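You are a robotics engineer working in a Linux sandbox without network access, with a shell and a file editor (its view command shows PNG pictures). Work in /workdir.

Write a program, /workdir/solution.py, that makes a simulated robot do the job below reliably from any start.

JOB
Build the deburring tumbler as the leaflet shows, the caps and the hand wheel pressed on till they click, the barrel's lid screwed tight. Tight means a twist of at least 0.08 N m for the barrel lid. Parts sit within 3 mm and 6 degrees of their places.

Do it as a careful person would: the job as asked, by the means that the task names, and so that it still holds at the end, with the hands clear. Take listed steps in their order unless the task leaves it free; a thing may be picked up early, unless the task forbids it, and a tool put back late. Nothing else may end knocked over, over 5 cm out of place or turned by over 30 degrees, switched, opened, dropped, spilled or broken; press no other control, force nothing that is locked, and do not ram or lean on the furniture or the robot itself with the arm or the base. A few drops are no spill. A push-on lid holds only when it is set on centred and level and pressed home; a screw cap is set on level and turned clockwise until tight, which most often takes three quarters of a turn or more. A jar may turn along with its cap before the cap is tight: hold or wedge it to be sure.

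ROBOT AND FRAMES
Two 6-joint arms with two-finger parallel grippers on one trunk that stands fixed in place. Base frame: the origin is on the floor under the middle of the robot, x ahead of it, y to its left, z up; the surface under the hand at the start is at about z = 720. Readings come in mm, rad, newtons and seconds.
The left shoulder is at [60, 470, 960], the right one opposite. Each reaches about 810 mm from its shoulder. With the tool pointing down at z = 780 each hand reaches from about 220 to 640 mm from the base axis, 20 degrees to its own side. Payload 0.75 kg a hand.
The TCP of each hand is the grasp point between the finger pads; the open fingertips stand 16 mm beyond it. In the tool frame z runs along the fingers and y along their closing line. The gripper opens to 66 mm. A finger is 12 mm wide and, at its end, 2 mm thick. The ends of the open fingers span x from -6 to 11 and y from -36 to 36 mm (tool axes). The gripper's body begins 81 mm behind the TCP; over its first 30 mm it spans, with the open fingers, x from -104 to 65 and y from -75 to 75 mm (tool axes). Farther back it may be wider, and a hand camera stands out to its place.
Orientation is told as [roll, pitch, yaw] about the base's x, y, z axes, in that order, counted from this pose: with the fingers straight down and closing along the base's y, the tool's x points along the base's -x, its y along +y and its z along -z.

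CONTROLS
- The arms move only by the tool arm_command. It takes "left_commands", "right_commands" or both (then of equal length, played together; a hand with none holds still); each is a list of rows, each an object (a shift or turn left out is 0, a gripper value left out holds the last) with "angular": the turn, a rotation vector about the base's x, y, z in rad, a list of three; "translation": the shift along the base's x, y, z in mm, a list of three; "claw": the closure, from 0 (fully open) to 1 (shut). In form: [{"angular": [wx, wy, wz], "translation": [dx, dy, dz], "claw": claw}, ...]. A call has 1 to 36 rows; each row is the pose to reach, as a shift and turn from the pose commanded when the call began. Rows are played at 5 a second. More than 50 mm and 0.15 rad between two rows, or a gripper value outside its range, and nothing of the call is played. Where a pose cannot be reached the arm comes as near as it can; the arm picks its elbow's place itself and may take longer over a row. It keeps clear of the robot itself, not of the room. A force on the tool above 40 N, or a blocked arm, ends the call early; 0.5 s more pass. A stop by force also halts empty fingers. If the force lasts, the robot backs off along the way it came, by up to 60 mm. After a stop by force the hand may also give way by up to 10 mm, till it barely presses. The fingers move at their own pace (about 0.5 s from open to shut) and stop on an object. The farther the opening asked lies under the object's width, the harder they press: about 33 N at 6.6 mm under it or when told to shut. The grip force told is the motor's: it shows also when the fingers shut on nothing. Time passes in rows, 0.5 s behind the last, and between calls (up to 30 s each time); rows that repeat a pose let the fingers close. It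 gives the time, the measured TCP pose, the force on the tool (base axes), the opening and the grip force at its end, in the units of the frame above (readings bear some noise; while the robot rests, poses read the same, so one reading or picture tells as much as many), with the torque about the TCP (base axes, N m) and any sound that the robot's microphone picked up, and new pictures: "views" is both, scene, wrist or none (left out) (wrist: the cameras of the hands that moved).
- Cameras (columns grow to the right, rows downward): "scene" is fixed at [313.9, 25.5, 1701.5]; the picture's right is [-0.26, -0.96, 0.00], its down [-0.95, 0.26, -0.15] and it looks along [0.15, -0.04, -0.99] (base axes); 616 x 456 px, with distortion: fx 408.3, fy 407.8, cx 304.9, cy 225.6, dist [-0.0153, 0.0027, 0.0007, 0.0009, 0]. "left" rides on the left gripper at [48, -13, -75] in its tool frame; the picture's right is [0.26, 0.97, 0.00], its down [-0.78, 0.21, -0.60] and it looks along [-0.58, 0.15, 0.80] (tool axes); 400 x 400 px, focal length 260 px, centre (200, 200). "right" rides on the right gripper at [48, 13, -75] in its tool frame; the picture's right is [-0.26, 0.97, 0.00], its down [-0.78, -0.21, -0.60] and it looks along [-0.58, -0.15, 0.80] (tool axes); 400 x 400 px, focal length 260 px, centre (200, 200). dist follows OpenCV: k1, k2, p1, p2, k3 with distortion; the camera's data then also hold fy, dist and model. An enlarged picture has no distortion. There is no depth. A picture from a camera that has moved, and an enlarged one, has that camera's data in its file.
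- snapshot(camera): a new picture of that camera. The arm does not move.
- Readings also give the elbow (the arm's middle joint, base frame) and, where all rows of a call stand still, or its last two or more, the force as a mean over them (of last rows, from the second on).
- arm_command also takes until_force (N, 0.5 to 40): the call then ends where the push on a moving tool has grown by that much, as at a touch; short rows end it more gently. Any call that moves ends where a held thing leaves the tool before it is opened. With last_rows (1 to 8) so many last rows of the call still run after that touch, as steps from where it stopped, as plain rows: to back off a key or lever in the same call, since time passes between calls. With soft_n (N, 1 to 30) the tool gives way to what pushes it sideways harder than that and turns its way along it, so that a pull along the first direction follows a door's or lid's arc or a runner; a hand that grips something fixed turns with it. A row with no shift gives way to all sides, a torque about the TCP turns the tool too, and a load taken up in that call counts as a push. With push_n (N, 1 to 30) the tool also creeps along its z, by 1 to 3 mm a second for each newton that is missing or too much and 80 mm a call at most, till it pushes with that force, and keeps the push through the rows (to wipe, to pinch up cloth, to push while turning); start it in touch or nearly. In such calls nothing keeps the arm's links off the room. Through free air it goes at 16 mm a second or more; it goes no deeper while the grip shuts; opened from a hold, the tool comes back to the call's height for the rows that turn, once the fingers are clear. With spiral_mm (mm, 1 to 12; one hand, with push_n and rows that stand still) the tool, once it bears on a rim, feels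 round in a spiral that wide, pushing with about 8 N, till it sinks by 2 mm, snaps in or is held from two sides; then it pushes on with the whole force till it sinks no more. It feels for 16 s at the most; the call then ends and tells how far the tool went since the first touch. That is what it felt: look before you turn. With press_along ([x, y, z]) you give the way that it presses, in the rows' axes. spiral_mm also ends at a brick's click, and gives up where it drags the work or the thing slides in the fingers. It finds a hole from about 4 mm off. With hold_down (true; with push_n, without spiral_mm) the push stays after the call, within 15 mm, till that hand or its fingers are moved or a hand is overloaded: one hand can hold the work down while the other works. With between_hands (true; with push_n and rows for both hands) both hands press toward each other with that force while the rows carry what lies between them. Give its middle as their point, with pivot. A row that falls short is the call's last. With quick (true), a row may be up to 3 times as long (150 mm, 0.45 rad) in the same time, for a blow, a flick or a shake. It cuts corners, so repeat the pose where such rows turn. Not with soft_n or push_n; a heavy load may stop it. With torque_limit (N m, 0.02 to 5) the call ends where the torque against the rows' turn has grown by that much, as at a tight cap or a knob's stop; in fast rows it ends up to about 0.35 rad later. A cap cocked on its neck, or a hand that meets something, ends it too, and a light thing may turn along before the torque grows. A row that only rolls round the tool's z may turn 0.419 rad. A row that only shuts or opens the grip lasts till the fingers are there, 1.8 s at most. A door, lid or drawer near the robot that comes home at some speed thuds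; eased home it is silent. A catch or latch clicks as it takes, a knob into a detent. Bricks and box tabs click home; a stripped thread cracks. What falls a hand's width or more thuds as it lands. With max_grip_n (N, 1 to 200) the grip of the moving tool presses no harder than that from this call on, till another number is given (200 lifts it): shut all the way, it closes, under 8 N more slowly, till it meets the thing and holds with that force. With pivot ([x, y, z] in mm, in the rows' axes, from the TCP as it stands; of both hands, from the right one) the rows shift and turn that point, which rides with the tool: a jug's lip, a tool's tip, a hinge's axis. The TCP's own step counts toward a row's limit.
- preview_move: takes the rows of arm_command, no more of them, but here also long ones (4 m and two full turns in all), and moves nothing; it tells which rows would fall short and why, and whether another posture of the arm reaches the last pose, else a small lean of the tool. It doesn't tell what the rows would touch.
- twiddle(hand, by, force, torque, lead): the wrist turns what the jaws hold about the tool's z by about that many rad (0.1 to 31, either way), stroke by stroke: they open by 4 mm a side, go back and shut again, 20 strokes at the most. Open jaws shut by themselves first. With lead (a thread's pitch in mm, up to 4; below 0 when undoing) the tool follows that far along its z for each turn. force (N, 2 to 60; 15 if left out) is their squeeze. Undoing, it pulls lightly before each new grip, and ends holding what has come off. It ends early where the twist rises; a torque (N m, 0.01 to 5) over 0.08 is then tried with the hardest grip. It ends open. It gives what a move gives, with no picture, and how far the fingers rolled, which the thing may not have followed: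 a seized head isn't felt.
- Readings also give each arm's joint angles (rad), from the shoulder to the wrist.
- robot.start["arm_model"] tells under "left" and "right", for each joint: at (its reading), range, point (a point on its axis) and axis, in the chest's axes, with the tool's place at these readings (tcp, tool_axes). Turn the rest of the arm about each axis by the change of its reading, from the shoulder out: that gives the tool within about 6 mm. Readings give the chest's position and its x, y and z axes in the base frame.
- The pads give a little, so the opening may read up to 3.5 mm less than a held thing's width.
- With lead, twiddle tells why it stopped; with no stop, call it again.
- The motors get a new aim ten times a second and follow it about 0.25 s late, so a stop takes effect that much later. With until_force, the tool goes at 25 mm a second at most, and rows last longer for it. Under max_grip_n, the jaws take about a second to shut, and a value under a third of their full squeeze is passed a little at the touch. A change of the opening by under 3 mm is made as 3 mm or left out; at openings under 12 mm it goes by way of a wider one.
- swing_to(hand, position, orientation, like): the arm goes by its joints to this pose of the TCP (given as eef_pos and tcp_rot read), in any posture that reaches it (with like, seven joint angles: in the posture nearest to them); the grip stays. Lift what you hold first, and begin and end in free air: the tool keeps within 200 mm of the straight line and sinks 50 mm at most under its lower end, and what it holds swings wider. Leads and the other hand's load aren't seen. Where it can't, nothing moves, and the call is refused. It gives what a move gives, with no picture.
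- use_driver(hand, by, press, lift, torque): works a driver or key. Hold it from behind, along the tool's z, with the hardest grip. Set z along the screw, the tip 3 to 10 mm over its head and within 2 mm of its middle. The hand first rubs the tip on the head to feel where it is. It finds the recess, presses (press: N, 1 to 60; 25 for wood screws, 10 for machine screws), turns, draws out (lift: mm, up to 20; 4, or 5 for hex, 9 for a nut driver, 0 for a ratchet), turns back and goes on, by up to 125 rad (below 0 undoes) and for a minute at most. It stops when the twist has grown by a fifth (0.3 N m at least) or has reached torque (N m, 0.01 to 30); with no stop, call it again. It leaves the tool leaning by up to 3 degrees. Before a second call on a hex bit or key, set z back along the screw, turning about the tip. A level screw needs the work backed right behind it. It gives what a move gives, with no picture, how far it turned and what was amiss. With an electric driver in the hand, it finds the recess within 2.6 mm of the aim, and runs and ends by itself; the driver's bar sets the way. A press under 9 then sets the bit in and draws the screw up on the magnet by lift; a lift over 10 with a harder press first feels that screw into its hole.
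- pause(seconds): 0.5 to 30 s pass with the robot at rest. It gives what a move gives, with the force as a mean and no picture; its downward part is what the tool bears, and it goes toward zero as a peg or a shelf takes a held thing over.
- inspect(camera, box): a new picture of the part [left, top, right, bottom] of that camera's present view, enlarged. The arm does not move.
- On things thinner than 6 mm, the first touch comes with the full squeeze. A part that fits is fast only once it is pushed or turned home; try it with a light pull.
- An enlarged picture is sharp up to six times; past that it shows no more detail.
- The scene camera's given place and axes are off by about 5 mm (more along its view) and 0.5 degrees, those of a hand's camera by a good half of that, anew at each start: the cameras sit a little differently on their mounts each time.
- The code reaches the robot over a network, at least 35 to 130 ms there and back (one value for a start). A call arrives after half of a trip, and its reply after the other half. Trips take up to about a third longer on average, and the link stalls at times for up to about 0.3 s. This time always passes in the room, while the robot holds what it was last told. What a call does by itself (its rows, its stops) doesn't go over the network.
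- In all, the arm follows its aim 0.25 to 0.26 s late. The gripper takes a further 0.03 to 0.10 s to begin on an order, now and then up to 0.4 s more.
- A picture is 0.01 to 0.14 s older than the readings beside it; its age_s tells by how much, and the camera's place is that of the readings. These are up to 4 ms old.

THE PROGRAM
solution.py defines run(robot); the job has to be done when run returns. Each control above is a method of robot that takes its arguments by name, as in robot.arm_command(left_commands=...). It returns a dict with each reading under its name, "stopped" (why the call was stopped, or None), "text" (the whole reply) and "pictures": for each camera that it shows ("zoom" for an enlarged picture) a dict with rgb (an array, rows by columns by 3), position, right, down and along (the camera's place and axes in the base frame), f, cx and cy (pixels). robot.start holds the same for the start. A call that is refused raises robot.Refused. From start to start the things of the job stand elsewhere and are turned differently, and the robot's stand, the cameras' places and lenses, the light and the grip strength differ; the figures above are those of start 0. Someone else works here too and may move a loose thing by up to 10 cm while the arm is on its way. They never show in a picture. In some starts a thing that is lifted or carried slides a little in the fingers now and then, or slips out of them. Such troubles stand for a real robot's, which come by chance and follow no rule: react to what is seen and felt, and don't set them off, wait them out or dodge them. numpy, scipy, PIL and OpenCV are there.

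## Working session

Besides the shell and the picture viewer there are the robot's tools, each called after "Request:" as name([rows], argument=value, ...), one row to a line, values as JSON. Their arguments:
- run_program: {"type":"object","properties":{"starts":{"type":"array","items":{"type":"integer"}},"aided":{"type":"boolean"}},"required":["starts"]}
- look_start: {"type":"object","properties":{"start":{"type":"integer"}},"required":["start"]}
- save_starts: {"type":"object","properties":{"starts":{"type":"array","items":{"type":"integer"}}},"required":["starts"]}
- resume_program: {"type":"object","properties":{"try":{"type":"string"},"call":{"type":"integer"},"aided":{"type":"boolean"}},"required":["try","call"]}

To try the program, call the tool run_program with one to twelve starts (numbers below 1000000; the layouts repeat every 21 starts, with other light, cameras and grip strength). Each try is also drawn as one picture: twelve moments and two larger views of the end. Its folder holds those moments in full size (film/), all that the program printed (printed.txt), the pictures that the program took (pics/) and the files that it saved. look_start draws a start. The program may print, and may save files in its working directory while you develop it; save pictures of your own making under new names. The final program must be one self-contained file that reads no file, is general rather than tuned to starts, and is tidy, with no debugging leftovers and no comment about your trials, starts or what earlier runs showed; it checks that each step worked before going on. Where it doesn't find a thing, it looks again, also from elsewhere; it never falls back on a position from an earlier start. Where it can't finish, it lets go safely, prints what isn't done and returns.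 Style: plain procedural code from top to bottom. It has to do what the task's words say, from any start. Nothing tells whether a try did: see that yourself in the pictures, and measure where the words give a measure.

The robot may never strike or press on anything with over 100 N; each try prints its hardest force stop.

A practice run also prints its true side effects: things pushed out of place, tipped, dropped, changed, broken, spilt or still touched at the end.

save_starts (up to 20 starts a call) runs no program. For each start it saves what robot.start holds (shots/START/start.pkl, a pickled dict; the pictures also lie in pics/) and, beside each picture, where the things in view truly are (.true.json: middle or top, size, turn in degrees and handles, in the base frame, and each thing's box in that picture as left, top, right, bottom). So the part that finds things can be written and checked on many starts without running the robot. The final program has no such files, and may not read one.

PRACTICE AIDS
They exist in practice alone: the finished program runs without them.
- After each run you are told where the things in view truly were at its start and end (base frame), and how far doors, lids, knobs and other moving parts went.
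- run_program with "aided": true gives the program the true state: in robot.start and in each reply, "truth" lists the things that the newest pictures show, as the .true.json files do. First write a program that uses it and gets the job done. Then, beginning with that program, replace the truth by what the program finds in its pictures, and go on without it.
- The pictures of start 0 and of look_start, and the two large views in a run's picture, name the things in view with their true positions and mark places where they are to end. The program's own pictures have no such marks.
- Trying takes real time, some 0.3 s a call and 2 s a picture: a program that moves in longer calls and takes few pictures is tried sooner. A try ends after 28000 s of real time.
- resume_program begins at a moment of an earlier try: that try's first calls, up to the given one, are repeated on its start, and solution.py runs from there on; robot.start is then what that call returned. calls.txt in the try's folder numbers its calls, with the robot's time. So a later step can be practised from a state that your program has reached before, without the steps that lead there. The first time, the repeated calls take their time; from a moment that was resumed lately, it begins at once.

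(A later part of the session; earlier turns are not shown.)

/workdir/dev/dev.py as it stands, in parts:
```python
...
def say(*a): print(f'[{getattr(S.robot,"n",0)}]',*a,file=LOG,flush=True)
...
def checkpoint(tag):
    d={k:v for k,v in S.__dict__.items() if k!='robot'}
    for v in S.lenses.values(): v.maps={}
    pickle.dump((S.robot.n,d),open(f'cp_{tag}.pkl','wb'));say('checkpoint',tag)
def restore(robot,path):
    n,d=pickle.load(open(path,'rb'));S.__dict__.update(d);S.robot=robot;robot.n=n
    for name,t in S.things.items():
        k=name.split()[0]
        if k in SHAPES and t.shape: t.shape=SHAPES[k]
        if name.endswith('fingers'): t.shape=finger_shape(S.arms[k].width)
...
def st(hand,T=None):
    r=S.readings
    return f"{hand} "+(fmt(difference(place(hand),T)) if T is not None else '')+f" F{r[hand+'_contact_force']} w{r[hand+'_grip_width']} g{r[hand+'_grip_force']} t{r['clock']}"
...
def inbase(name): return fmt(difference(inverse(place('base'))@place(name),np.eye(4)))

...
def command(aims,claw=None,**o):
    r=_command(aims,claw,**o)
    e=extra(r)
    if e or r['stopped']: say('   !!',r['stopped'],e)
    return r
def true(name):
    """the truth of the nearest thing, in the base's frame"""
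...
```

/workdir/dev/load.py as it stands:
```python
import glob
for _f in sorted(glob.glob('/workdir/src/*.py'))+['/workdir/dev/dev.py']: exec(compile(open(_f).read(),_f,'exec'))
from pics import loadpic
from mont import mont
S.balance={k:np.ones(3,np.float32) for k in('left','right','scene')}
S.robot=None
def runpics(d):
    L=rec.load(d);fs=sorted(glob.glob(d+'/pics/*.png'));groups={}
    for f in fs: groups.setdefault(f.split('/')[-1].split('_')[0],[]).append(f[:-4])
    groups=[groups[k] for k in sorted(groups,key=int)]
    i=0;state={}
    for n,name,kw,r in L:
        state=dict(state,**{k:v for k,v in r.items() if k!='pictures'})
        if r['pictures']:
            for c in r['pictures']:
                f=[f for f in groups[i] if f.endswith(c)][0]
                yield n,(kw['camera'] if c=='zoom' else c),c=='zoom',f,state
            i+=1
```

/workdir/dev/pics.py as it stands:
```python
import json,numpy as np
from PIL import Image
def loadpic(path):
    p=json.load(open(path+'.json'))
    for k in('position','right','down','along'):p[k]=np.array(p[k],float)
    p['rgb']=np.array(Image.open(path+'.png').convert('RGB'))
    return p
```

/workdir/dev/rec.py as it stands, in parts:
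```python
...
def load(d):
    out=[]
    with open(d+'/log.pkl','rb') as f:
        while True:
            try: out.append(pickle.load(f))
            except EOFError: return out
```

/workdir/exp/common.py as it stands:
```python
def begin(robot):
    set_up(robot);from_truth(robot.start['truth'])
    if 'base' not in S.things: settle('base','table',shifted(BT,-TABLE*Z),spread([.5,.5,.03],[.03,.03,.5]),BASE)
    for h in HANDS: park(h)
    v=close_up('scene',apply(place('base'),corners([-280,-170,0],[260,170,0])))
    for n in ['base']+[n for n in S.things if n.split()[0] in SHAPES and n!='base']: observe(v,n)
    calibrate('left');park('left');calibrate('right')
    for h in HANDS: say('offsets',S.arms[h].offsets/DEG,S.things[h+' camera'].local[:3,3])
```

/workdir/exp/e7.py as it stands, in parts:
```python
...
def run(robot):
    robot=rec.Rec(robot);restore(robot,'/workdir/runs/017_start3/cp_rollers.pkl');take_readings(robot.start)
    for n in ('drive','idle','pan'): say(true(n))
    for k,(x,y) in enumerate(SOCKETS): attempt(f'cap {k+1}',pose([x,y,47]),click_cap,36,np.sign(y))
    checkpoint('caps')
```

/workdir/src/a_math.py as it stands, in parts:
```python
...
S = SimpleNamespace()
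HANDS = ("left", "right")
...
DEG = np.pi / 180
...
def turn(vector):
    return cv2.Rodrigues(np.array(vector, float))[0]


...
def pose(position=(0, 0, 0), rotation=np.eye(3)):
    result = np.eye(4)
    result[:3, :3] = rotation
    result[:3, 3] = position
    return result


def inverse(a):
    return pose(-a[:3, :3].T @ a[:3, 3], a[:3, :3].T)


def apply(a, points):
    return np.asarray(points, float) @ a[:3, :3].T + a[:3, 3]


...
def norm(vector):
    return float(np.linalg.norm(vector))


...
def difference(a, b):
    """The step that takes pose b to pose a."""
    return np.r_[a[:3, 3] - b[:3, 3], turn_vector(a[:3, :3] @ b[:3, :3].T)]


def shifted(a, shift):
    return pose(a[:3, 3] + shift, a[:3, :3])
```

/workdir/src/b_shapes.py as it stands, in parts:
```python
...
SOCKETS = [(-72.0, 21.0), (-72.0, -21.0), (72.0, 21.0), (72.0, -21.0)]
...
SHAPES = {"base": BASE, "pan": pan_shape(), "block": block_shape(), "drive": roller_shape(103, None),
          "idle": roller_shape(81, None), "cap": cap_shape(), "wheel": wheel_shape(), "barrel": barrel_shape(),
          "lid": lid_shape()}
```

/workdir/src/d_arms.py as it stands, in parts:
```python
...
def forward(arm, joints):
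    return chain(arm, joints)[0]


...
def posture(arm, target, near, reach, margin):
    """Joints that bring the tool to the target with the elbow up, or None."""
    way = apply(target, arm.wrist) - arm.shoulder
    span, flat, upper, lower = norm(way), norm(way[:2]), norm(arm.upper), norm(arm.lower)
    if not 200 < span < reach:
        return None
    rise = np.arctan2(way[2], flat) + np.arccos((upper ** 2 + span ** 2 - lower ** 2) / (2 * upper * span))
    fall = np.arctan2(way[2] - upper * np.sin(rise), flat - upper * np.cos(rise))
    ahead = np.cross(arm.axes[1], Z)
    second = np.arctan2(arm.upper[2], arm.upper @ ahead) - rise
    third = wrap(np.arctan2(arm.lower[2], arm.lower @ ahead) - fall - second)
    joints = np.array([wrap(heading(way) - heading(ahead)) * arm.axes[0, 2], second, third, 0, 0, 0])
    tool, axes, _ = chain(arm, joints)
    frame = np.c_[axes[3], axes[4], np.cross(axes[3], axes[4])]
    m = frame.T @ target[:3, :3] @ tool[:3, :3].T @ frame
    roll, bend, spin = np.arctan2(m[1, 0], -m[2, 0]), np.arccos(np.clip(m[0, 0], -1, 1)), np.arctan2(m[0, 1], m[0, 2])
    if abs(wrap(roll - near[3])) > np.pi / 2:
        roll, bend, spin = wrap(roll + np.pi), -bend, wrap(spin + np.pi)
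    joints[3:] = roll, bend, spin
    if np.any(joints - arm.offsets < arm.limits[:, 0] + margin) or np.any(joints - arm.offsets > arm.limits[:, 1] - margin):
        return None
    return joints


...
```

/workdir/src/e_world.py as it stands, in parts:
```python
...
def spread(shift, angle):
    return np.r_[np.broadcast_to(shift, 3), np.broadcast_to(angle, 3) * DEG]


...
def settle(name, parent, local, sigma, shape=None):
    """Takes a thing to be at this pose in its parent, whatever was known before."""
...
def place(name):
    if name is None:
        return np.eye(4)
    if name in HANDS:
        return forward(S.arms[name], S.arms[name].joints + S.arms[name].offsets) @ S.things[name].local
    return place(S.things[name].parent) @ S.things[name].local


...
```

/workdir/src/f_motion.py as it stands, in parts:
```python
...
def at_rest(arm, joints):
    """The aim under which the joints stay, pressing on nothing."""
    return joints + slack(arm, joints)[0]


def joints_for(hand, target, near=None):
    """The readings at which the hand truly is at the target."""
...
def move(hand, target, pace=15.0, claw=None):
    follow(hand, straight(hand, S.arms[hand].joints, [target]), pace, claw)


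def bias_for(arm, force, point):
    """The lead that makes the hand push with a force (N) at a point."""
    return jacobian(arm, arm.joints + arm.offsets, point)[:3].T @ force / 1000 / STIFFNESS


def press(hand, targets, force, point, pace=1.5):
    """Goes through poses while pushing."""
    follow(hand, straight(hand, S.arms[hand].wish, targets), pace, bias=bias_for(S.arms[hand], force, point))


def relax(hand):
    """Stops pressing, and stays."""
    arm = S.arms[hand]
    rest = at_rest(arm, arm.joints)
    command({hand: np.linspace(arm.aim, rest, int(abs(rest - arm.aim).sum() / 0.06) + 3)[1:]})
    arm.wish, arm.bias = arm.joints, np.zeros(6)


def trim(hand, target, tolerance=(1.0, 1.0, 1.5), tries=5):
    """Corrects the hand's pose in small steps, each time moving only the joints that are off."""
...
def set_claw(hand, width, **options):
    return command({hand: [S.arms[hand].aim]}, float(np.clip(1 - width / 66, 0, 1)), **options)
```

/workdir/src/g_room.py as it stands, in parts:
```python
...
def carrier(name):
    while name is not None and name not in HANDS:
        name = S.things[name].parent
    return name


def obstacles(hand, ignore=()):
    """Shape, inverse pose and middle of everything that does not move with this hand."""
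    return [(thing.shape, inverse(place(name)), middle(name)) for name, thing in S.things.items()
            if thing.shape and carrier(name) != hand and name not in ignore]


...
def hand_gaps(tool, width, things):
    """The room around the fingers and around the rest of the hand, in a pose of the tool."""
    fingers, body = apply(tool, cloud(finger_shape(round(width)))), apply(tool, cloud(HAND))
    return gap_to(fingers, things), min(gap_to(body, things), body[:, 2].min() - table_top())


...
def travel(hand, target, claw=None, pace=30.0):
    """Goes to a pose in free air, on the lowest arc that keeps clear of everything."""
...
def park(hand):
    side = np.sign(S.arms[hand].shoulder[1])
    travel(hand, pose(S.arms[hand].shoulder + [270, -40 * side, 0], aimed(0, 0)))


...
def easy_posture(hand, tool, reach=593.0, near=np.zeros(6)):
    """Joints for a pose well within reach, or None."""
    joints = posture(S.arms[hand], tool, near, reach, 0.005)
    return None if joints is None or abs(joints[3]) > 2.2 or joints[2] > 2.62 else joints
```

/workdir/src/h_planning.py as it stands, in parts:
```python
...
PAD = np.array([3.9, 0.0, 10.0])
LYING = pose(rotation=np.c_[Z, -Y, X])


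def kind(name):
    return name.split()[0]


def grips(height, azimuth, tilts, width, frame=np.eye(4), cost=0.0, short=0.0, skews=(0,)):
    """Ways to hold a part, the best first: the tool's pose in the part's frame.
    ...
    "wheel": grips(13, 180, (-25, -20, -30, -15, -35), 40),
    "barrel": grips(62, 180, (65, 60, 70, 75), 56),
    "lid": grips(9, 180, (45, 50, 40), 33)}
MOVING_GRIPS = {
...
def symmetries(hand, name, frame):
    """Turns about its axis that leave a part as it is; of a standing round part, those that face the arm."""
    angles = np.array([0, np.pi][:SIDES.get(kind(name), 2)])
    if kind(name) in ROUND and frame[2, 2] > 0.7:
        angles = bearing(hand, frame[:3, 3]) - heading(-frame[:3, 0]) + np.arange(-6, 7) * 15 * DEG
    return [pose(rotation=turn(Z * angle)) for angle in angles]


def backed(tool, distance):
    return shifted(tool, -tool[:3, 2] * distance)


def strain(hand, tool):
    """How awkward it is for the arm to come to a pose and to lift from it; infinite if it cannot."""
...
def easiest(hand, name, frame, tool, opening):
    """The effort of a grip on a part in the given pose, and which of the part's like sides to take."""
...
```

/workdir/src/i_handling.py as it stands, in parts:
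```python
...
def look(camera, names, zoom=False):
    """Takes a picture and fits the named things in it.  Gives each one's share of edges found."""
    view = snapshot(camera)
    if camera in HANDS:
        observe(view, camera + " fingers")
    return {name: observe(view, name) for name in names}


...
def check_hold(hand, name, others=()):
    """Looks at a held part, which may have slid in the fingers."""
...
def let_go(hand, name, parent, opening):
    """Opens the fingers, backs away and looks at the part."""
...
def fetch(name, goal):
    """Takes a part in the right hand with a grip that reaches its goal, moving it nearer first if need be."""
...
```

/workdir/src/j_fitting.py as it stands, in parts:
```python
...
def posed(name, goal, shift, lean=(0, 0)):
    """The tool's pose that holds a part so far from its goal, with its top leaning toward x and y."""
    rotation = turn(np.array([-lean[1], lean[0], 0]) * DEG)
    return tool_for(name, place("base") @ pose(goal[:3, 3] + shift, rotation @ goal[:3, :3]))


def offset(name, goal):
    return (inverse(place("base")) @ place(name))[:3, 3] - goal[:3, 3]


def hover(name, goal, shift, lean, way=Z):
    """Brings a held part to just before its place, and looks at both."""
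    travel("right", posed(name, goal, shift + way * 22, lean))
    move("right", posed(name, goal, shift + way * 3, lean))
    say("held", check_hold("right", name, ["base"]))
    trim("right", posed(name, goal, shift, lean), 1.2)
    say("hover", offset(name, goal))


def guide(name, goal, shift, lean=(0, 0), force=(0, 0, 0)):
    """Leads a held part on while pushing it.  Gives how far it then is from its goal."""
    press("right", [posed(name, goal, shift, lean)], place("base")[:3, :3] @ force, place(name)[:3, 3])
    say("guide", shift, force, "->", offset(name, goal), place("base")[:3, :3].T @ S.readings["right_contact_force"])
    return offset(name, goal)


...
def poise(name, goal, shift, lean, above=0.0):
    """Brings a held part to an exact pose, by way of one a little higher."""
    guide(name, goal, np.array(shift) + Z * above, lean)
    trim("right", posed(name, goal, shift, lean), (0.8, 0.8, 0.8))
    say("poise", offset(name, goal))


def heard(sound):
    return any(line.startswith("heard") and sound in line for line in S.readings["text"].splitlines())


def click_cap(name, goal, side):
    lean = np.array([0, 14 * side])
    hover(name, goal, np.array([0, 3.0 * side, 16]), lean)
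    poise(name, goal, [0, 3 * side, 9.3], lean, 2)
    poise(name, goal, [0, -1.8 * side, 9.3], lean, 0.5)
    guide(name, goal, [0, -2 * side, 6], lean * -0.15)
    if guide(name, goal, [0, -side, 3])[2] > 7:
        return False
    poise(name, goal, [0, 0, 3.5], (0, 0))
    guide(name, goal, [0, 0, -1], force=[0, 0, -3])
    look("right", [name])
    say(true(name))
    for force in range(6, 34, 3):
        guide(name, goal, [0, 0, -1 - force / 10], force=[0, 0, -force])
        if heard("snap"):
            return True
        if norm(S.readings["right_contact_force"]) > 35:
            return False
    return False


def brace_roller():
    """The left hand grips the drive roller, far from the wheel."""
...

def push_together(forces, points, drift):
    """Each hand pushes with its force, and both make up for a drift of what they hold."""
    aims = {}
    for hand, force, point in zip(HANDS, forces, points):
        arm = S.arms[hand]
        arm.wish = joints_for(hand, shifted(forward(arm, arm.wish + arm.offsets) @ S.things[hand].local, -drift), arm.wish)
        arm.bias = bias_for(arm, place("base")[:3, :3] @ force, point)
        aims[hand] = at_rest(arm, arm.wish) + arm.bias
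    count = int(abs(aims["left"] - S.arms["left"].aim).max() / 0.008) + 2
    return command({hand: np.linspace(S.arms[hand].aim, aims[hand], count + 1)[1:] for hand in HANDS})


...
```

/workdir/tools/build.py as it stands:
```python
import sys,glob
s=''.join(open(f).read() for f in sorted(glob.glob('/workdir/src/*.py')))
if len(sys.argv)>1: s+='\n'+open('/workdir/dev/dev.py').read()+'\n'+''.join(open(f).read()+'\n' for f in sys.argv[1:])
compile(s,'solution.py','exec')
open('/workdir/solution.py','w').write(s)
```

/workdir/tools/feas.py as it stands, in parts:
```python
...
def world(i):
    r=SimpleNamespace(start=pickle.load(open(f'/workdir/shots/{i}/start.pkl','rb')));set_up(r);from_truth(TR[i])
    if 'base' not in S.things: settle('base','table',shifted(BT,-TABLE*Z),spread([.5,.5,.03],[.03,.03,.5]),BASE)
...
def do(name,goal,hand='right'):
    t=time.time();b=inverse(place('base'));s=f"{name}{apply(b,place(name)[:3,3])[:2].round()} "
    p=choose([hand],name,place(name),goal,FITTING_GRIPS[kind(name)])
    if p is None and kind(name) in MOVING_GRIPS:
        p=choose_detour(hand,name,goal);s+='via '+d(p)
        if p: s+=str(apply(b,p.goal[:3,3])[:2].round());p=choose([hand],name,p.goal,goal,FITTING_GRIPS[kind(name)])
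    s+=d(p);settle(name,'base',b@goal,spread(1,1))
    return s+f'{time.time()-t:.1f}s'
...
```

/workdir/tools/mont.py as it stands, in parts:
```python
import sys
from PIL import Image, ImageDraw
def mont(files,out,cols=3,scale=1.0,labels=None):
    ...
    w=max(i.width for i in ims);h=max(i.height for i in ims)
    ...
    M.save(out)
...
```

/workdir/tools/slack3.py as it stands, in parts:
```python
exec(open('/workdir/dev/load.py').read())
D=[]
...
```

View /workdir/v/m.jpg

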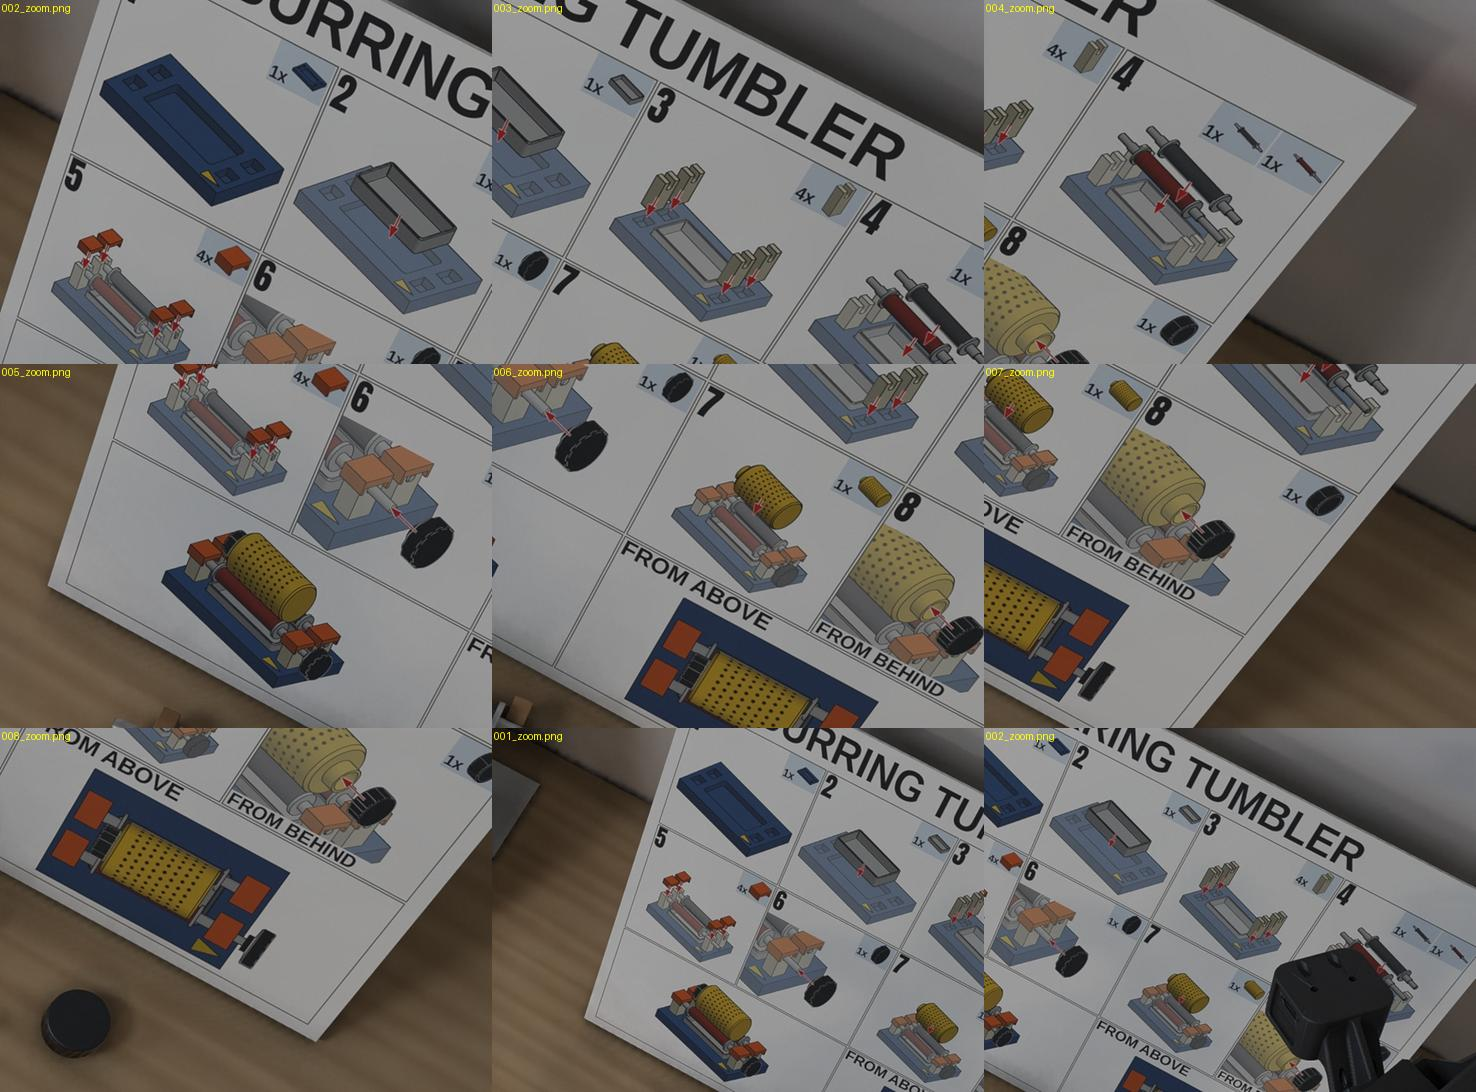

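```bash
cd /workdir; cp -r src bak/src_0430; cat > tools/t2.py <<'EOF'
exec(open('/workdir/dev/load.py').read())
restore(SimpleNamespace(),'/workdir/runs/023_start3/cp_wheel.pkl')
B=place('base')
for k,(x,y) in enumerate(SOCKETS): settle(f'cap {k+1}','base',pose([x,y,47]),spread(.3,.3))
G=pose([42.5,0,77.8],turn(-Y*np.pi/2))
def span(h,t): return norm(apply(t,S.arms[h].wrist)-S.arms[h].shoulder)
print('barrel now',inbase('barrel'),'lid',inbase('lid'))
for h in (66,70,74,77):
  for g in grips(h,180,(85,90,95,100),56):
    s=f'h{h} t{g.tilt} '
    for roll in (0,):
        for ch in (0,np.pi):
            t=B@G@pose(rotation=turn(Z*ch))@g.tool
            if t[2,2]<0:
                j=easy_posture('right',t,610)
                s+=f'goal span {span("right",t):.0f} q {None if j is None else j.round(2)} strain {strain("right",t):.1f} gaps {np.round(hand_gaps(t,61,obstacles("right",["barrel"])),1)}'
    for x,y in ((-60,-130),(0,-135)):
        st_=B@pose([x,y,0]);e,c=easiest('right','barrel',st_,g.tool,66)
        t=st_@(c if c is not None else symmetries('right','barrel',st_)[6])@g.tool;j=easy_posture('right',t,610)
        s+=f' | pick e {e:.1f} q {None if j is None else j.round(2)} {np.round(hand_gaps(t,66,obstacles("right",["barrel"])),1)}'
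    print(s)
print(S.arms['right'].limits.T)
EOF
python3 tools/t2.py
```

```text
barrel now [-158.61   91.19   -0.11    0.02   -0.03 -144.79] lid [ 236.35   31.65    0.07    0.03   -0.03 -171.79]
h66 t85 goal span 609 q [0.7 nan nan nan nan nan] strain inf gaps [16.6 40. ] | pick e 1.3 q [ 1.04  1.    1.65  0.46 -1.03 -0.21] [31.6 11.1] | pick e 1.3 q [ 1.08  0.92  1.9   0.44 -1.19 -0.14] [32.7 11.1]
h66 t90 goal span 591 q [ 0.7   1.07  0.64 -0.    1.43 -0.08] strain inf gaps [17. 40.] | pick e inf q [ 0.91  1.03  1.67  0.   -1.13 -0.  ] [22.7  3.9] | pick e inf q [ 0.94  0.97  1.92  0.   -1.32 -0.  ] [23.6  3.6]
h66 t95 goal span 573 q [ 0.7   0.96  0.86  0.01  1.23 -0.09] strain 0.5 gaps [16.6 40. ] | pick e inf q [ 0.91  1.09  1.63 -0.   -1.24 -0.  ] [18.9 -4.9] | pick e inf q [ 0.94  1.03  1.88 -0.   -1.42 -0.  ] [21.9 -4.9]
h66 t100 goal span 555 q [ 0.69  0.88  1.03  0.02  1.06 -0.09] strain 0.0 gaps [16.2 40. ] | pick e inf q [ 0.91  1.15  1.58 -0.   -1.33 -0.  ] [ 17.5 -13.1] | pick e inf q [ 0.94  1.09  1.83 -0.   -1.52 -0.  ] [ 17.5 -13.1]
h70 t85 goal span 613 q None strain inf gaps [13.9 40. ] | pick e 1.0 q [ 1.04  0.99  1.66  0.46 -1.02 -0.22] [33.  15.1] | pick e 1.0 q [ 1.08  0.91  1.91  0.44 -1.19 -0.14] [35.3 15.1]
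h70 t90 goal span 595 q [ 0.7   1.1   0.58 -0.    1.46 -0.08] strain inf gaps [13.6 40. ] | pick e 1.7 q [ 1.04  1.04  1.63  0.43 -1.13 -0.19] [31.4  7.8] | pick e 1.7 q [ 1.08  0.97  1.88  0.43 -1.3  -0.12] [31.5  7.8]
h70 t95 goal span 577 q [ 0.7   0.98  0.82  0.01  1.25 -0.09] strain 0.6 gaps [14. 40.] | pick e inf q [ 0.91  1.08  1.64 -0.   -1.23 -0.  ] [21.8 -0.9] | pick e inf q [ 0.94  1.01  1.89 -0.   -1.42 -0.  ] [22.9 -0.9]
h70 t100 goal span 559 q [ 0.7   0.9   0.99  0.02  1.08 -0.09] strain 0.0 gaps [14.6 40. ] | pick e inf q [ 0.91  1.13  1.59 -0.   -1.33 -0.  ] [18.3 -9.1] | pick e inf q [ 0.94  1.07  1.84 -0.   -1.52 -0.  ] [21.5 -9.1]
h74 t85 goal span 617 q None strain inf gaps [13.2 40. ] | pick e 0.9 q [ 1.04  0.97  1.66  0.46 -1.02 -0.22] [35.8 19.1] | pick e 0.9 q [ 1.08  0.9   1.91  0.44 -1.18 -0.14] [37.  19.1]
h74 t90 goal span 599 q [ 0.7   1.14  0.5  -0.    1.5  -0.08] strain inf gaps [13.6 40. ] | pick e 1.2 q [ 1.04  1.03  1.64  0.43 -1.13 -0.2 ] [32.8 11.8] | pick e 1.2 q [ 1.08  0.95  1.89  0.43 -1.3  -0.12] [35.2 11.8]
h74 t95 goal span 581 q [ 0.7   1.01  0.77  0.01  1.27 -0.09] strain 0.7 gaps [13.7 40. ] | pick e inf q [ 0.91  1.06  1.65 -0.   -1.23 -0.  ] [24.1  3.1] | pick e inf q [ 0.94  1.    1.9  -0.   -1.41 -0.  ] [25.8  3.1]
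h74 t100 goal span 562 q [ 0.7   0.92  0.96  0.02  1.09 -0.09] strain 0.1 gaps [13.9 40. ] | pick e inf q [ 0.91  1.12  1.6  -0.   -1.33 -0.  ] [21.1 -5.1] | pick e inf q [ 0.94  1.06  1.85 -0.   -1.52 -0.  ] [22.3 -5.1]
h77 t85 goal span 620 q None strain inf gaps [13.2 40. ] | pick e 0.8 q [ 1.04  0.97  1.67  0.46 -1.02 -0.22] [38.8 22.1] | pick e 0.8 q [ 1.08  0.89  1.92  0.44 -1.18 -0.14] [38.8 22.1]
h77 t90 goal span 602 q [ 0.7   1.18  0.43 -0.    1.54 -0.08] strain inf gaps [13.6 40. ] | pick e 1.0 q [ 1.04  1.02  1.64  0.43 -1.13 -0.2 ] [34.7 14.8] | pick e 1.0 q [ 1.08  0.94  1.89  0.43 -1.29 -0.13] [36.4 14.8]
h77 t95 goal span 584 q [ 0.7   1.02  0.74  0.01  1.29 -0.09] strain 0.8 gaps [13.7 40. ] | pick e inf q [ 0.91  1.06  1.66 -0.   -1.23 -0.  ] [26.4  6.1] | pick e inf q [ 0.94  0.99  1.9  -0.   -1.41 -0.  ] [28.   5.2]
h77 t100 goal span 565 q [ 0.7   0.93  0.93  0.02  1.11 -0.09] strain 0.2 gaps [13.9 40. ] | pick e inf q [ 0.91  1.11  1.61 -0.   -1.33 -0.  ] [24.1 -2.1] | pick e inf q [ 0.94  1.05  1.86 -0.   -1.51 -0.  ] [24.3 -2.1]
[[-3.05 -1.82  0.03 -3.05 -1.83 -3.05]
 [ 3.05  1.22  3.11  3.05  2.2   3.05]]/workdir/src/d_arms.py:64: RuntimeWarning: invalid value encountered in arccos
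  rise = np.arctan2(way[2], flat) + np.arccos((upper ** 2 + span ** 2 - lower ** 2) / (2 * upper * span))
```

```bash
cd /workdir; cat > tools/t3.py <<'EOF'
exec(open('/workdir/dev/load.py').read())
restore(SimpleNamespace(),'/workdir/runs/023_start3/cp_wheel.pkl')
B=place('base')
for k,(x,y) in enumerate(SOCKETS): settle(f'cap {k+1}','base',pose([x,y,47]),spread(.3,.3))
settle('barrel','base',pose([42.5,0,77.8],turn(-Y*np.pi/2)),spread(.3,.3))
def span(h,t): return norm(apply(t,S.arms[h].wrist)-S.arms[h].shoulder)
arm=S.arms['left']
print(arm.offsets/DEG)
for g in grips(9,180,(60,65,70,75,80),33):
  for th in (35,40,45,50):
    s=f't{g.tilt} th{th} '
    for x in (-43,-57):
        G=pose([x,0,77.8],turn(X*th*DEG)@turn(-Y*np.pi/2))
        t=B@G@g.tool
        for near in (0,np.pi):
            j=posture(arm,t,np.array([0,0,0,near+1.2,0,0]),603,-1)
            if near==0: s+=f'| {span("left",t):.0f} {np.round(hand_gaps(t,33,obstacles("left",["lid"])),1)} '
            if x==-43: s+=f'{None if j is None else j.round(2)}'
    print(s)
for g in grips(9,180,(65,70,75),33):
  for x,y in ((-90,-140),(0,-140),(60,-140),(120,-140)):
    st_=B@pose([x,y,0]);t=st_@symmetries('left','lid',st_)[6]@g.tool;j=easy_posture('left',t)
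    print(g.tilt,x,y,j,span('left',t))
EOF
python3 tools/t3.py
```

```text
[-1.39  1.49 -3.26  0.88  5.29 -6.05]
t60 th35 | 615 [ 1.9 35.4] NoneNone| 616 [ 2.6 40. ] 
t60 th40 | 603 [ 1.9 34.7] [0.69 1.31 0.4  0.76 0.93 0.97][ 0.69  1.31  0.4  -2.39 -0.93 -2.17]| 604 [ 1.8 40. ] 
t60 th45 | 592 [ 1.9 27.3] [0.69 1.22 0.63 0.91 0.79 0.75][ 0.69  1.22  0.63 -2.23 -0.79 -2.39]| 593 [ 1.2 27.4] 
t60 th50 | 582 [ 1.8 23.5] [0.69 1.18 0.76 1.08 0.69 0.53][ 0.69  1.18  0.76 -2.06 -0.69 -2.61]| 584 [ 1.  24.1] 
t65 th35 | 608 [ 2.2 38.4] NoneNone| 610 [ 2.7 40. ] 
t65 th40 | 596 [ 2.2 31.9] [0.72 1.22 0.56 0.69 0.81 0.99][ 0.72  1.22  0.56 -2.45 -0.81 -2.15]| 597 [ 1.9 40. ] 
t65 th45 | 584 [ 2.2 26.8] [0.72 1.16 0.74 0.84 0.68 0.79][ 0.72  1.16  0.74 -2.3  -0.68 -2.35]| 585 [ 1.3 40. ] 
t65 th50 | 574 [ 2.2 26.4] [0.72 1.12 0.85 1.04 0.58 0.56][ 0.72  1.12  0.85 -2.1  -0.58 -2.58]| 575 [ 0.8 23.5] 
t70 th35 | 603 [ 2.4 35.6] NoneNone| 604 [ 2.9 40. ] 
t70 th40 | 590 [ 2.4 35.4] [0.75 1.17 0.66 0.59 0.72 1.07][ 0.75  1.17  0.66 -2.55 -0.72 -2.07]| 591 [ 2.1 40. ] 
t70 th45 | 578 [ 2.4 34.6] [0.75 1.11 0.81 0.75 0.58 0.88][ 0.75  1.11  0.81 -2.4  -0.58 -2.26]| 578 [ 1.4 40. ] 
t70 th50 | 567 [ 2.4 29. ] [0.75 1.08 0.92 0.97 0.47 0.63][ 0.75  1.08  0.92 -2.17 -0.47 -2.52]| 568 [ 0.9 26. ] 
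t75 th35 | 599 [ 1.4 35.5] [0.78 1.22 0.49 0.36 0.85 1.32][ 0.78  1.22  0.49 -2.78 -0.85 -1.82]| 600 [ 3.1 40. ] 
t75 th40 | 586 [ 1.3 35.3] [0.78 1.13 0.72 0.46 0.65 1.19][ 0.78  1.13  0.72 -2.69 -0.65 -1.95]| 586 [ 2.3 40. ] 
t75 th45 | 573 [ 1.2 34.5] [0.78 1.08 0.86 0.6  0.5  1.02][ 0.78  1.08  0.86 -2.54 -0.5  -2.12]| 573 [ 1.6 40. ] 
t75 th50 | 562 [ 1.3 28.2] [0.78 1.05 0.97 0.84 0.37 0.76][ 0.78  1.05  0.97 -2.3  -0.37 -2.38]| 562 [ 1.1 28.2] 
t80 th35 | 597 [-0.  33.4] [0.81 1.19 0.54 0.23 0.81 1.43][ 0.81  1.19  0.54 -2.91 -0.81 -1.72]| 597 [ 3.4 36.9] 
t80 th40 | 583 [-0.2 32.7] [0.81 1.11 0.75 0.29 0.6  1.34][ 0.81  1.11  0.75 -2.85 -0.6  -1.8 ]| 583 [ 2.6 36.8] 
t80 th45 | 570 [-0.1 33.1] [0.81 1.06 0.89 0.39 0.43 1.22][ 0.81  1.06  0.89 -2.75 -0.43 -1.92]| 570 [ 1.9 36.2] 
t80 th50 | 558 [-0.2 33.6] [0.81 1.03 1.   0.6  0.29 1.  ][ 0.81  1.03  1.   -2.54 -0.29 -2.14]| 558 [ 1.3 36.8] 
65 -90 -140 [ 0.81  0.9   1.85  0.   -0.74 -0.  ] 410.5973588184673
65 0 -140 [ 0.97  0.91  1.81  0.   -0.72 -0.  ] 419.0528636393337
65 60 -140 [ 1.06  0.93  1.75  0.   -0.68 -0.  ] 431.80324388449316
65 120 -140 [ 1.16  0.96  1.66  0.   -0.62 -0.  ] 449.89308541244446
70 -90 -140 [ 0.81  0.94  1.85  0.   -0.88 -0.  ] 409.74428894365803
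70 0 -140 [ 0.97  0.95  1.81  0.   -0.85 -0.  ] 418.0598616305928
70 60 -140 [ 1.06  0.97  1.76  0.   -0.81 -0.  ] 430.61023919205417
70 120 -140 [ 1.16  1.    1.67  0.   -0.75 -0.  ] 448.43693936075204
75 -90 -140 [ 0.81  0.99  1.85  0.   -1.   -0.  ] 411.30242436513595
75 0 -140 [ 0.97  1.    1.81  0.   -0.98 -0.  ] 419.4623087227914
75 60 -140 [ 1.06  1.02  1.75  0.   -0.93 -0.  ] 431.7896779781786
75 120 -140 [ 1.16  1.04  1.67  0.   -0.87 -0.  ] 449.32212502091016
```

```bash
cd /workdir; python3 - <<'EOF'
import re
p='src/j_fitting.py';s=open(p).read()
s=s[:s.index('def push_together')]
s=s.replace('''    travel("right", posed(name, goal, shift + way * 22, lean))
    move("right", posed(name, goal, shift + way * 3, lean))
    say("held", check_hold("right", name, ["base"]))
    trim("right", posed(name, goal, shift, lean), 1.2)
''','''    hand = carrier(name)
    travel(hand, posed(name, goal, shift + way * 22, lean))
    move(hand, posed(name, goal, shift + way * 3, lean))
    say("held", check_hold(hand, name, ["base"]))
    trim(hand, posed(name, goal, shift, lean), 1.2)
''')
s=s.replace('''    press("right", [posed(name''','''    press(carrier(name), [posed(name''').replace('S.readings["right_contact_force"])\n    return offset','S.readings[carrier(name) + "_contact_force"])\n    return offset')
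s=s.replace('''    trim("right", posed(name, goal, shift, lean), (0.8, 0.8, 0.8))''','''    trim(carrier(name), posed(name, goal, shift, lean), 0.8)''')
s=s.replace('''    look("right", [name])
    say(true(name))
''','')
s+='''def push_together(forces, points, rests):
    """Each hand pushes with its force, and makes up for how far it has drifted across the roller."""
    aims, axes = {}, place("base")[:3, :3]
    for hand, force, point, rest, across in zip(HANDS, forces, points, rests, ([0, 0.5, 0], [0, 0.5, 0.5])):
        arm = S.arms[hand]
        drift = axes @ (axes.T @ difference(place(hand), rest)[:3] * across)
        arm.wish = joints_for(hand, shifted(forward(arm, arm.wish + arm.offsets) @ S.things[hand].local, -drift), arm.wish)
        arm.bias = bias_for(arm, axes @ force, point)
        aims[hand] = at_rest(arm, arm.wish) + arm.bias
    count = int(max(abs(aims[hand] - S.arms[hand].aim).max() for hand in HANDS) / 0.008) + 2
    return command({hand: np.linspace(S.arms[hand].aim, aims[hand], count + 1)[1:] for hand in HANDS})


def push_wheel(name, goal):
    lean = np.array([-10, 0])
    hover(name, goal, np.array([17, 0, 1.5]), lean, X)
    guide(name, goal, [11.5, 0, 1.5], lean)
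    guide(name, goal, [9, 0, -0.5], lean)
    guide(name, goal, [6, 0, -0.5])
    if guide(name, goal, [1.5, 0, 0], force=[-1.5, 0, 0])[0] > 6:
        return False
    relax("right")
    brace_roller()
    points, rests = (apply(place("left"), PAD), place(name)[:3, 3]), [place(hand) for hand in HANDS]
    wishes, snapped = [S.arms[hand].wish for hand in HANDS], False
    for force in range(2, 32, 2):
        side = min(force, 10.5)
        down = min(3 + force / 2 + 0.7 * (force - side), 23)
        reply = push_together(([side, 0, -down], [-force, 0, -1]), points, rests)
        snapped = heard("snap")
        R = place("base")[:3, :3]
        say(force, down, offset(name, goal), R.T @ difference(place("left"), rests[0])[:3],
            R.T @ S.readings["right_contact_force"], R.T @ S.readings["left_contact_force"])
        if snapped or reply["stopped"] or norm(offset(name, goal)) > 7 \\
                or max(norm(reply[hand + "_contact_force"]) for hand in HANDS) > 35:
            break
    for hand, wish in zip(HANDS, wishes):
        S.arms[hand].wish = wish
    push_together(np.zeros((2, 3)), points, [place(hand) for hand in HANDS])
    relax("left")
    set_claw("left", 28)
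    move("left", backed(place("left"), 45))
    park("left")
    return snapped


def swivelled(goal, point, angle):
    """The barrel's pose with its neck raised by an angle about a point on it."""
    return pose(apply(goal, point), turn(Y * angle)) @ pose(-apply(goal, point)) @ goal


def lay_barrel(name, goal):
    """The barrel comes down bottom first, then swivels in the fingers till it lies flat."""
    heel, pads = [-23, 0, 0], apply(inverse(S.things[name].local), PAD)
    hover(name, swivelled(goal, heel, SLANT), np.array([0, 0, 7]), (0, 0))
    guide(name, swivelled(goal, heel, SLANT), [0, 0, 0])
    rotation = place("right")[:3, :3]
    way = [pose(apply(place("base") @ swivelled(goal, heel, angle), pads) - rotation @ PAD, rotation)
           for angle in np.linspace(SLANT, 0, 4)[1:]]
    for part in (way[:2], way[2:]):
        press("right", part, -2 * Z, apply(place("right"), PAD))
        say("swivel", apply(inverse(place("base")) @ place("right"), PAD) - apply(goal, pads), S.readings["right_contact_force"])
    press("right", [shifted(way[-1], -Z)], -5 * Z, apply(place("right"), PAD))
    miss = apply(inverse(place("base")) @ place("right"), PAD) - apply(goal, pads)
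    say("swivel", miss, S.readings["right_contact_force"])
    settle(name, "right", inverse(place("right")) @ place("base") @ shifted(goal, X * miss[0]), spread([0.5, 0.5, 1.5], 1))
    return miss[2] < 3
'''
open(p,'w').write(s)
p='src/h_planning.py';s=open(p).read()
s=s.replace('''"barrel": grips(62, 180, (65, 60, 70, 75), 56),
    "lid": grips(9, 180, (45, 50, 40), 33)}''','''"barrel": grips(66, 180, (78, 74, 82, 86), 56),
    "lid": grips(9, 180, (70, 66, 74), 33, short=1.5)}''')
s=s.replace('LYING = pose(rotation=np.c_[Z, -Y, X])','LYING = pose(rotation=np.c_[Z, -Y, X])\nSLANT = 20 * DEG')
open(p,'w').write(s)
p='src/d_arms.py';s=open(p).read()
s=s.replace('if not 200 < span < reach:','if not 200 < span < min(reach, upper + lower):')
open(p,'w').write(s)
EOF
cat > exp/e5.py <<'EOF'
def attempt(n,goal,fn,opening,*a,planned=None):
    plan=fetch(n,place('base')@(goal if planned is None else planned));say('====',n,st('right'),plan.grip.tilt)
    if planned is None: goal=inverse(place('base'))@plan.goal
    for k in range(3):
        ok=fn(n,goal,*a);look('right',[]);say('result',ok,true(n))
        if ok: break
        relax('right');move('right',shifted(place('right'),(Z if n!='wheel' else place('base')[:3,0])*15))
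    let_go('right',n,'base',opening)
    if ok and n!='barrel': settle(n,'base',goal,spread([.4,.4,.5],.5))
    look('right',['base',n]);say(inbase(n),true(n))
GB=pose([42.5,0,77.8],turn(-Y*np.pi/2))
def run(robot):
    robot=rec.Rec(robot);begin(robot)
    attempt('pan',pose([0,0,10]),sink,66,-1,(1.5,2.5))
    bl=sorted([n for n in S.things if kind(n)=='block'],key=lambda n:-place(n)[:3,3]@place('base')[:3,1])
    for n,(x,y) in zip(bl,SOCKETS[::-1]): attempt(n,pose([x,y,10]),sink,30,np.sign(y),(6,4.5))
    checkpoint('blocks')
    attempt('drive',pose([0,-21,47.5])@LYING,lay_roller,26)
    attempt('idle',pose([0,21,47.5])@LYING,lay_roller,26)
    checkpoint('rollers')
    for k,(x,y) in enumerate(SOCKETS): attempt(f'cap {k+1}',pose([x,y,47]),click_cap,36,np.sign(y))
    checkpoint('caps')
    attempt('wheel',pose([91,-21,47.3])@LYING,push_wheel,54)
    checkpoint('wheel')
    attempt('barrel',GB,lay_barrel,66,planned=swivelled(GB,[0,0,66],SLANT))
    park('right');look('scene',[])
    say(S.readings['truth'])
    checkpoint('barrel')
EOF
cat > tools/t2.py <<'EOF'
exec(open('/workdir/tools/feas.py').read().split("if __name__")[0])
GB=pose([42.5,0,77.8],turn(-Y*np.pi/2))
for i in range(20):
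    world(i);B=place('base')
    settle('pan','base',pose([0,0,10]),spread(1,1))
    for k,(x,y) in enumerate(SOCKETS):
        settle(f'block {k+1}','base',pose([x,y,10]),spread(1,1),SHAPES['block']);settle(f'cap {k+1}','base',pose([x,y,47]),spread(1,1),SHAPES['cap'])
    settle('drive','base',pose([0,-21,47.3])@LYING,spread(1,1));settle('idle','base',pose([0,21,47.3])@LYING,spread(1,1));settle('wheel','base',pose([91,-21,47.3])@LYING,spread(1,1),SHAPES['wheel'])
    print(i,do('barrel',B@swivelled(GB,[0,0,66],SLANT)))
EOF
python3 tools/t2.py; python3 tools/build.py exp/common.py exp/e5.py
```

```text
0 barrel[-193.   40.] via l w56 t65 c0.4 e4.5 [  90. -140.]r w56 t78 c0.0 e1.1 1.8s
1 barrel[-177.   17.] via l w56 t60 c0.3 e2.3 [  90. -140.]r w56 t78 c0.0 e1.1 2.2s
2 barrel[-148.   22.] via r w56 t50 c0.2 e2.5 [  90. -140.]r w56 t78 c0.0 e1.1 3.1s
3 barrel[-159.   91.] r w56 t74 c0.1 e3.6 0.1s
4 barrel[-183.   19.] via l w56 t60 c0.3 e2.4 [  90. -140.]r w56 t78 c0.0 e1.1 2.1s
5 barrel[-206.   30.] via l w56 t65 c0.4 e3.5 [  90. -140.]r w56 t78 c0.0 e1.1 1.4s
6 barrel[-158.   65.] via r w56 t50 c0.2 e2.8 [  90. -140.]r w56 t78 c0.0 e1.1 2.0s
7 barrel[-146.   96.] r w56 t74 c0.1 e3.8 0.1s
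8 barrel[-163.   11.] via l w56 t60 c0.3 e2.4 [  90. -140.]r w56 t78 c0.0 e1.1 2.8s
9 barrel[-217.    5.] via l w56 t60 c0.3 e2.2 [  90. -140.]r w56 t78 c0.0 e1.1 1.4s
10 barrel[-243.    4.] via l w56 t65 c0.4 e2.3 [  90. -140.]r w56 t78 c0.0 e1.1 1.4s
11 barrel[-145.   69.] via r w56 t50 c0.2 e2.5 [  90. -140.]r w56 t78 c0.0 e1.1 2.5s
12 barrel[-187.   98.] via r w56 t65 c0.4 e5.0 [  90. -140.]r w56 t78 c0.0 e1.1 1.5s
13 barrel[-218.   31.] via l w56 t65 c0.4 e3.8 [  90. -140.]r w56 t78 c0.0 e1.1 1.3s
14 barrel[-140.   45.] via r w56 t40 c0.0 e2.4 [  90. -140.]r w56 t78 c0.0 e1.1 3.3s
15 barrel[-235.   28.] via l w56 t65 c0.4 e3.7 [  90. -140.]r w56 t78 c0.0 e1.1 1.3s
16 barrel[-156.    4.] via l w56 t50 c0.2 e2.3 [  90. -140.]r w56 t78 c0.0 e1.1 3.0s
17 barrel[-188.   17.] via l w56 t60 c0.3 e2.2 [  90. -140.]r w56 t78 c0.0 e1.1 2.0s
18 barrel[-213.    6.] via l w56 t60 c0.3 e2.2 [  90. -140.]r w56 t78 c0.0 e1.1 1.5s
19 barrel[-106.  119.] r w56 t74 c0.1 e3.0 0.1s
```

Request:
run_program(starts=[5], aided=true)

```text
start 5: the program ran to its end; ended at 689 s after 483 calls; force stops 0; side effects: none; picture: runs/024_start5/film.png
truly, at the start (base frame, mm): chip pan middle [426.0, 12.0, 730.0], turned -134.0 degrees; bearing block middle [562.0, 150.0, 743.0], turned -115.0 degrees; bearing block middle [519.0, 102.0, 743.0], turned -143.0 degrees; bearing block middle [601.0, 116.0, 743.0], turned -137.0 degrees; bearing block middle [541.0, 60.0, 743.0], turned -129.0 degrees; drive roller middle [587.0, -166.0, 740.0], turned 137.0 degrees; idle roller middle [631.0, -192.0, 740.0], turned 137.0 degrees; tumbler barrel middle [658.0, 15.0, 769.0], turned 77.0 degrees; bearing cap middle [244.0, -158.0, 726.0], turned -144.0 degrees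; bearing cap middle [282.0, -89.0, 726.0], turned -124.0 degrees; bearing cap middle [326.0, -209.0, 726.0], turned -115.0 degrees; bearing cap middle [346.0, -128.0, 726.0], turned -148.0 degrees; hand wheel middle [499.0, -274.0, 729.0], turned 75.0 degrees; barrel lid middle [349.0, -287.0, 727.0], turned 76.0 degrees; tumbler base middle [491.0, -110.0, 730.0], turned -135.0 degrees; roller rest middle [612.0, -174.0, 731.0], turned -133.0 degrees
truly, at the end (base frame, mm): chip pan middle [490.0, -110.0, 740.0], turned -135.0 degrees; bearing block middle [557.0, -73.0, 753.0], turned -135.0 degrees; bearing block middle [527.0, -44.0, 753.0], turned -135.0 degrees; bearing block middle [425.0, -146.0, 753.0], turned -135.0 degrees; bearing block middle [455.0, -175.0, 753.0], turned -135.0 degrees; drive roller middle [469.0, -102.0, 767.0], turned 135.0 degrees; idle roller middle [506.0, -125.0, 767.0], turned 135.0 degrees; tumbler barrel middle [497.0, -104.0, 799.0], turned -32.0 degrees; bearing cap middle [557.0, -73.0, 773.0], turned 45.0 degrees; bearing cap middle [527.0, -44.0, 773.0], turned -135.0 degrees; bearing cap middle [455.0, -175.0, 773.0], turned -135.0 degrees; bearing cap middle [425.0, -146.0, 773.0], turned -135.0 degrees; hand wheel middle [405.0, -165.0, 767.0], turned 135.0 degrees; barrel lid middle [349.0, -287.0, 727.0], turned 76.0 degrees; leaflet middle [684.0, -344.0, 853.0], turned -134.0 degrees; tumbler base middle [491.0, -110.0, 730.0], turned -135.0 degrees
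```

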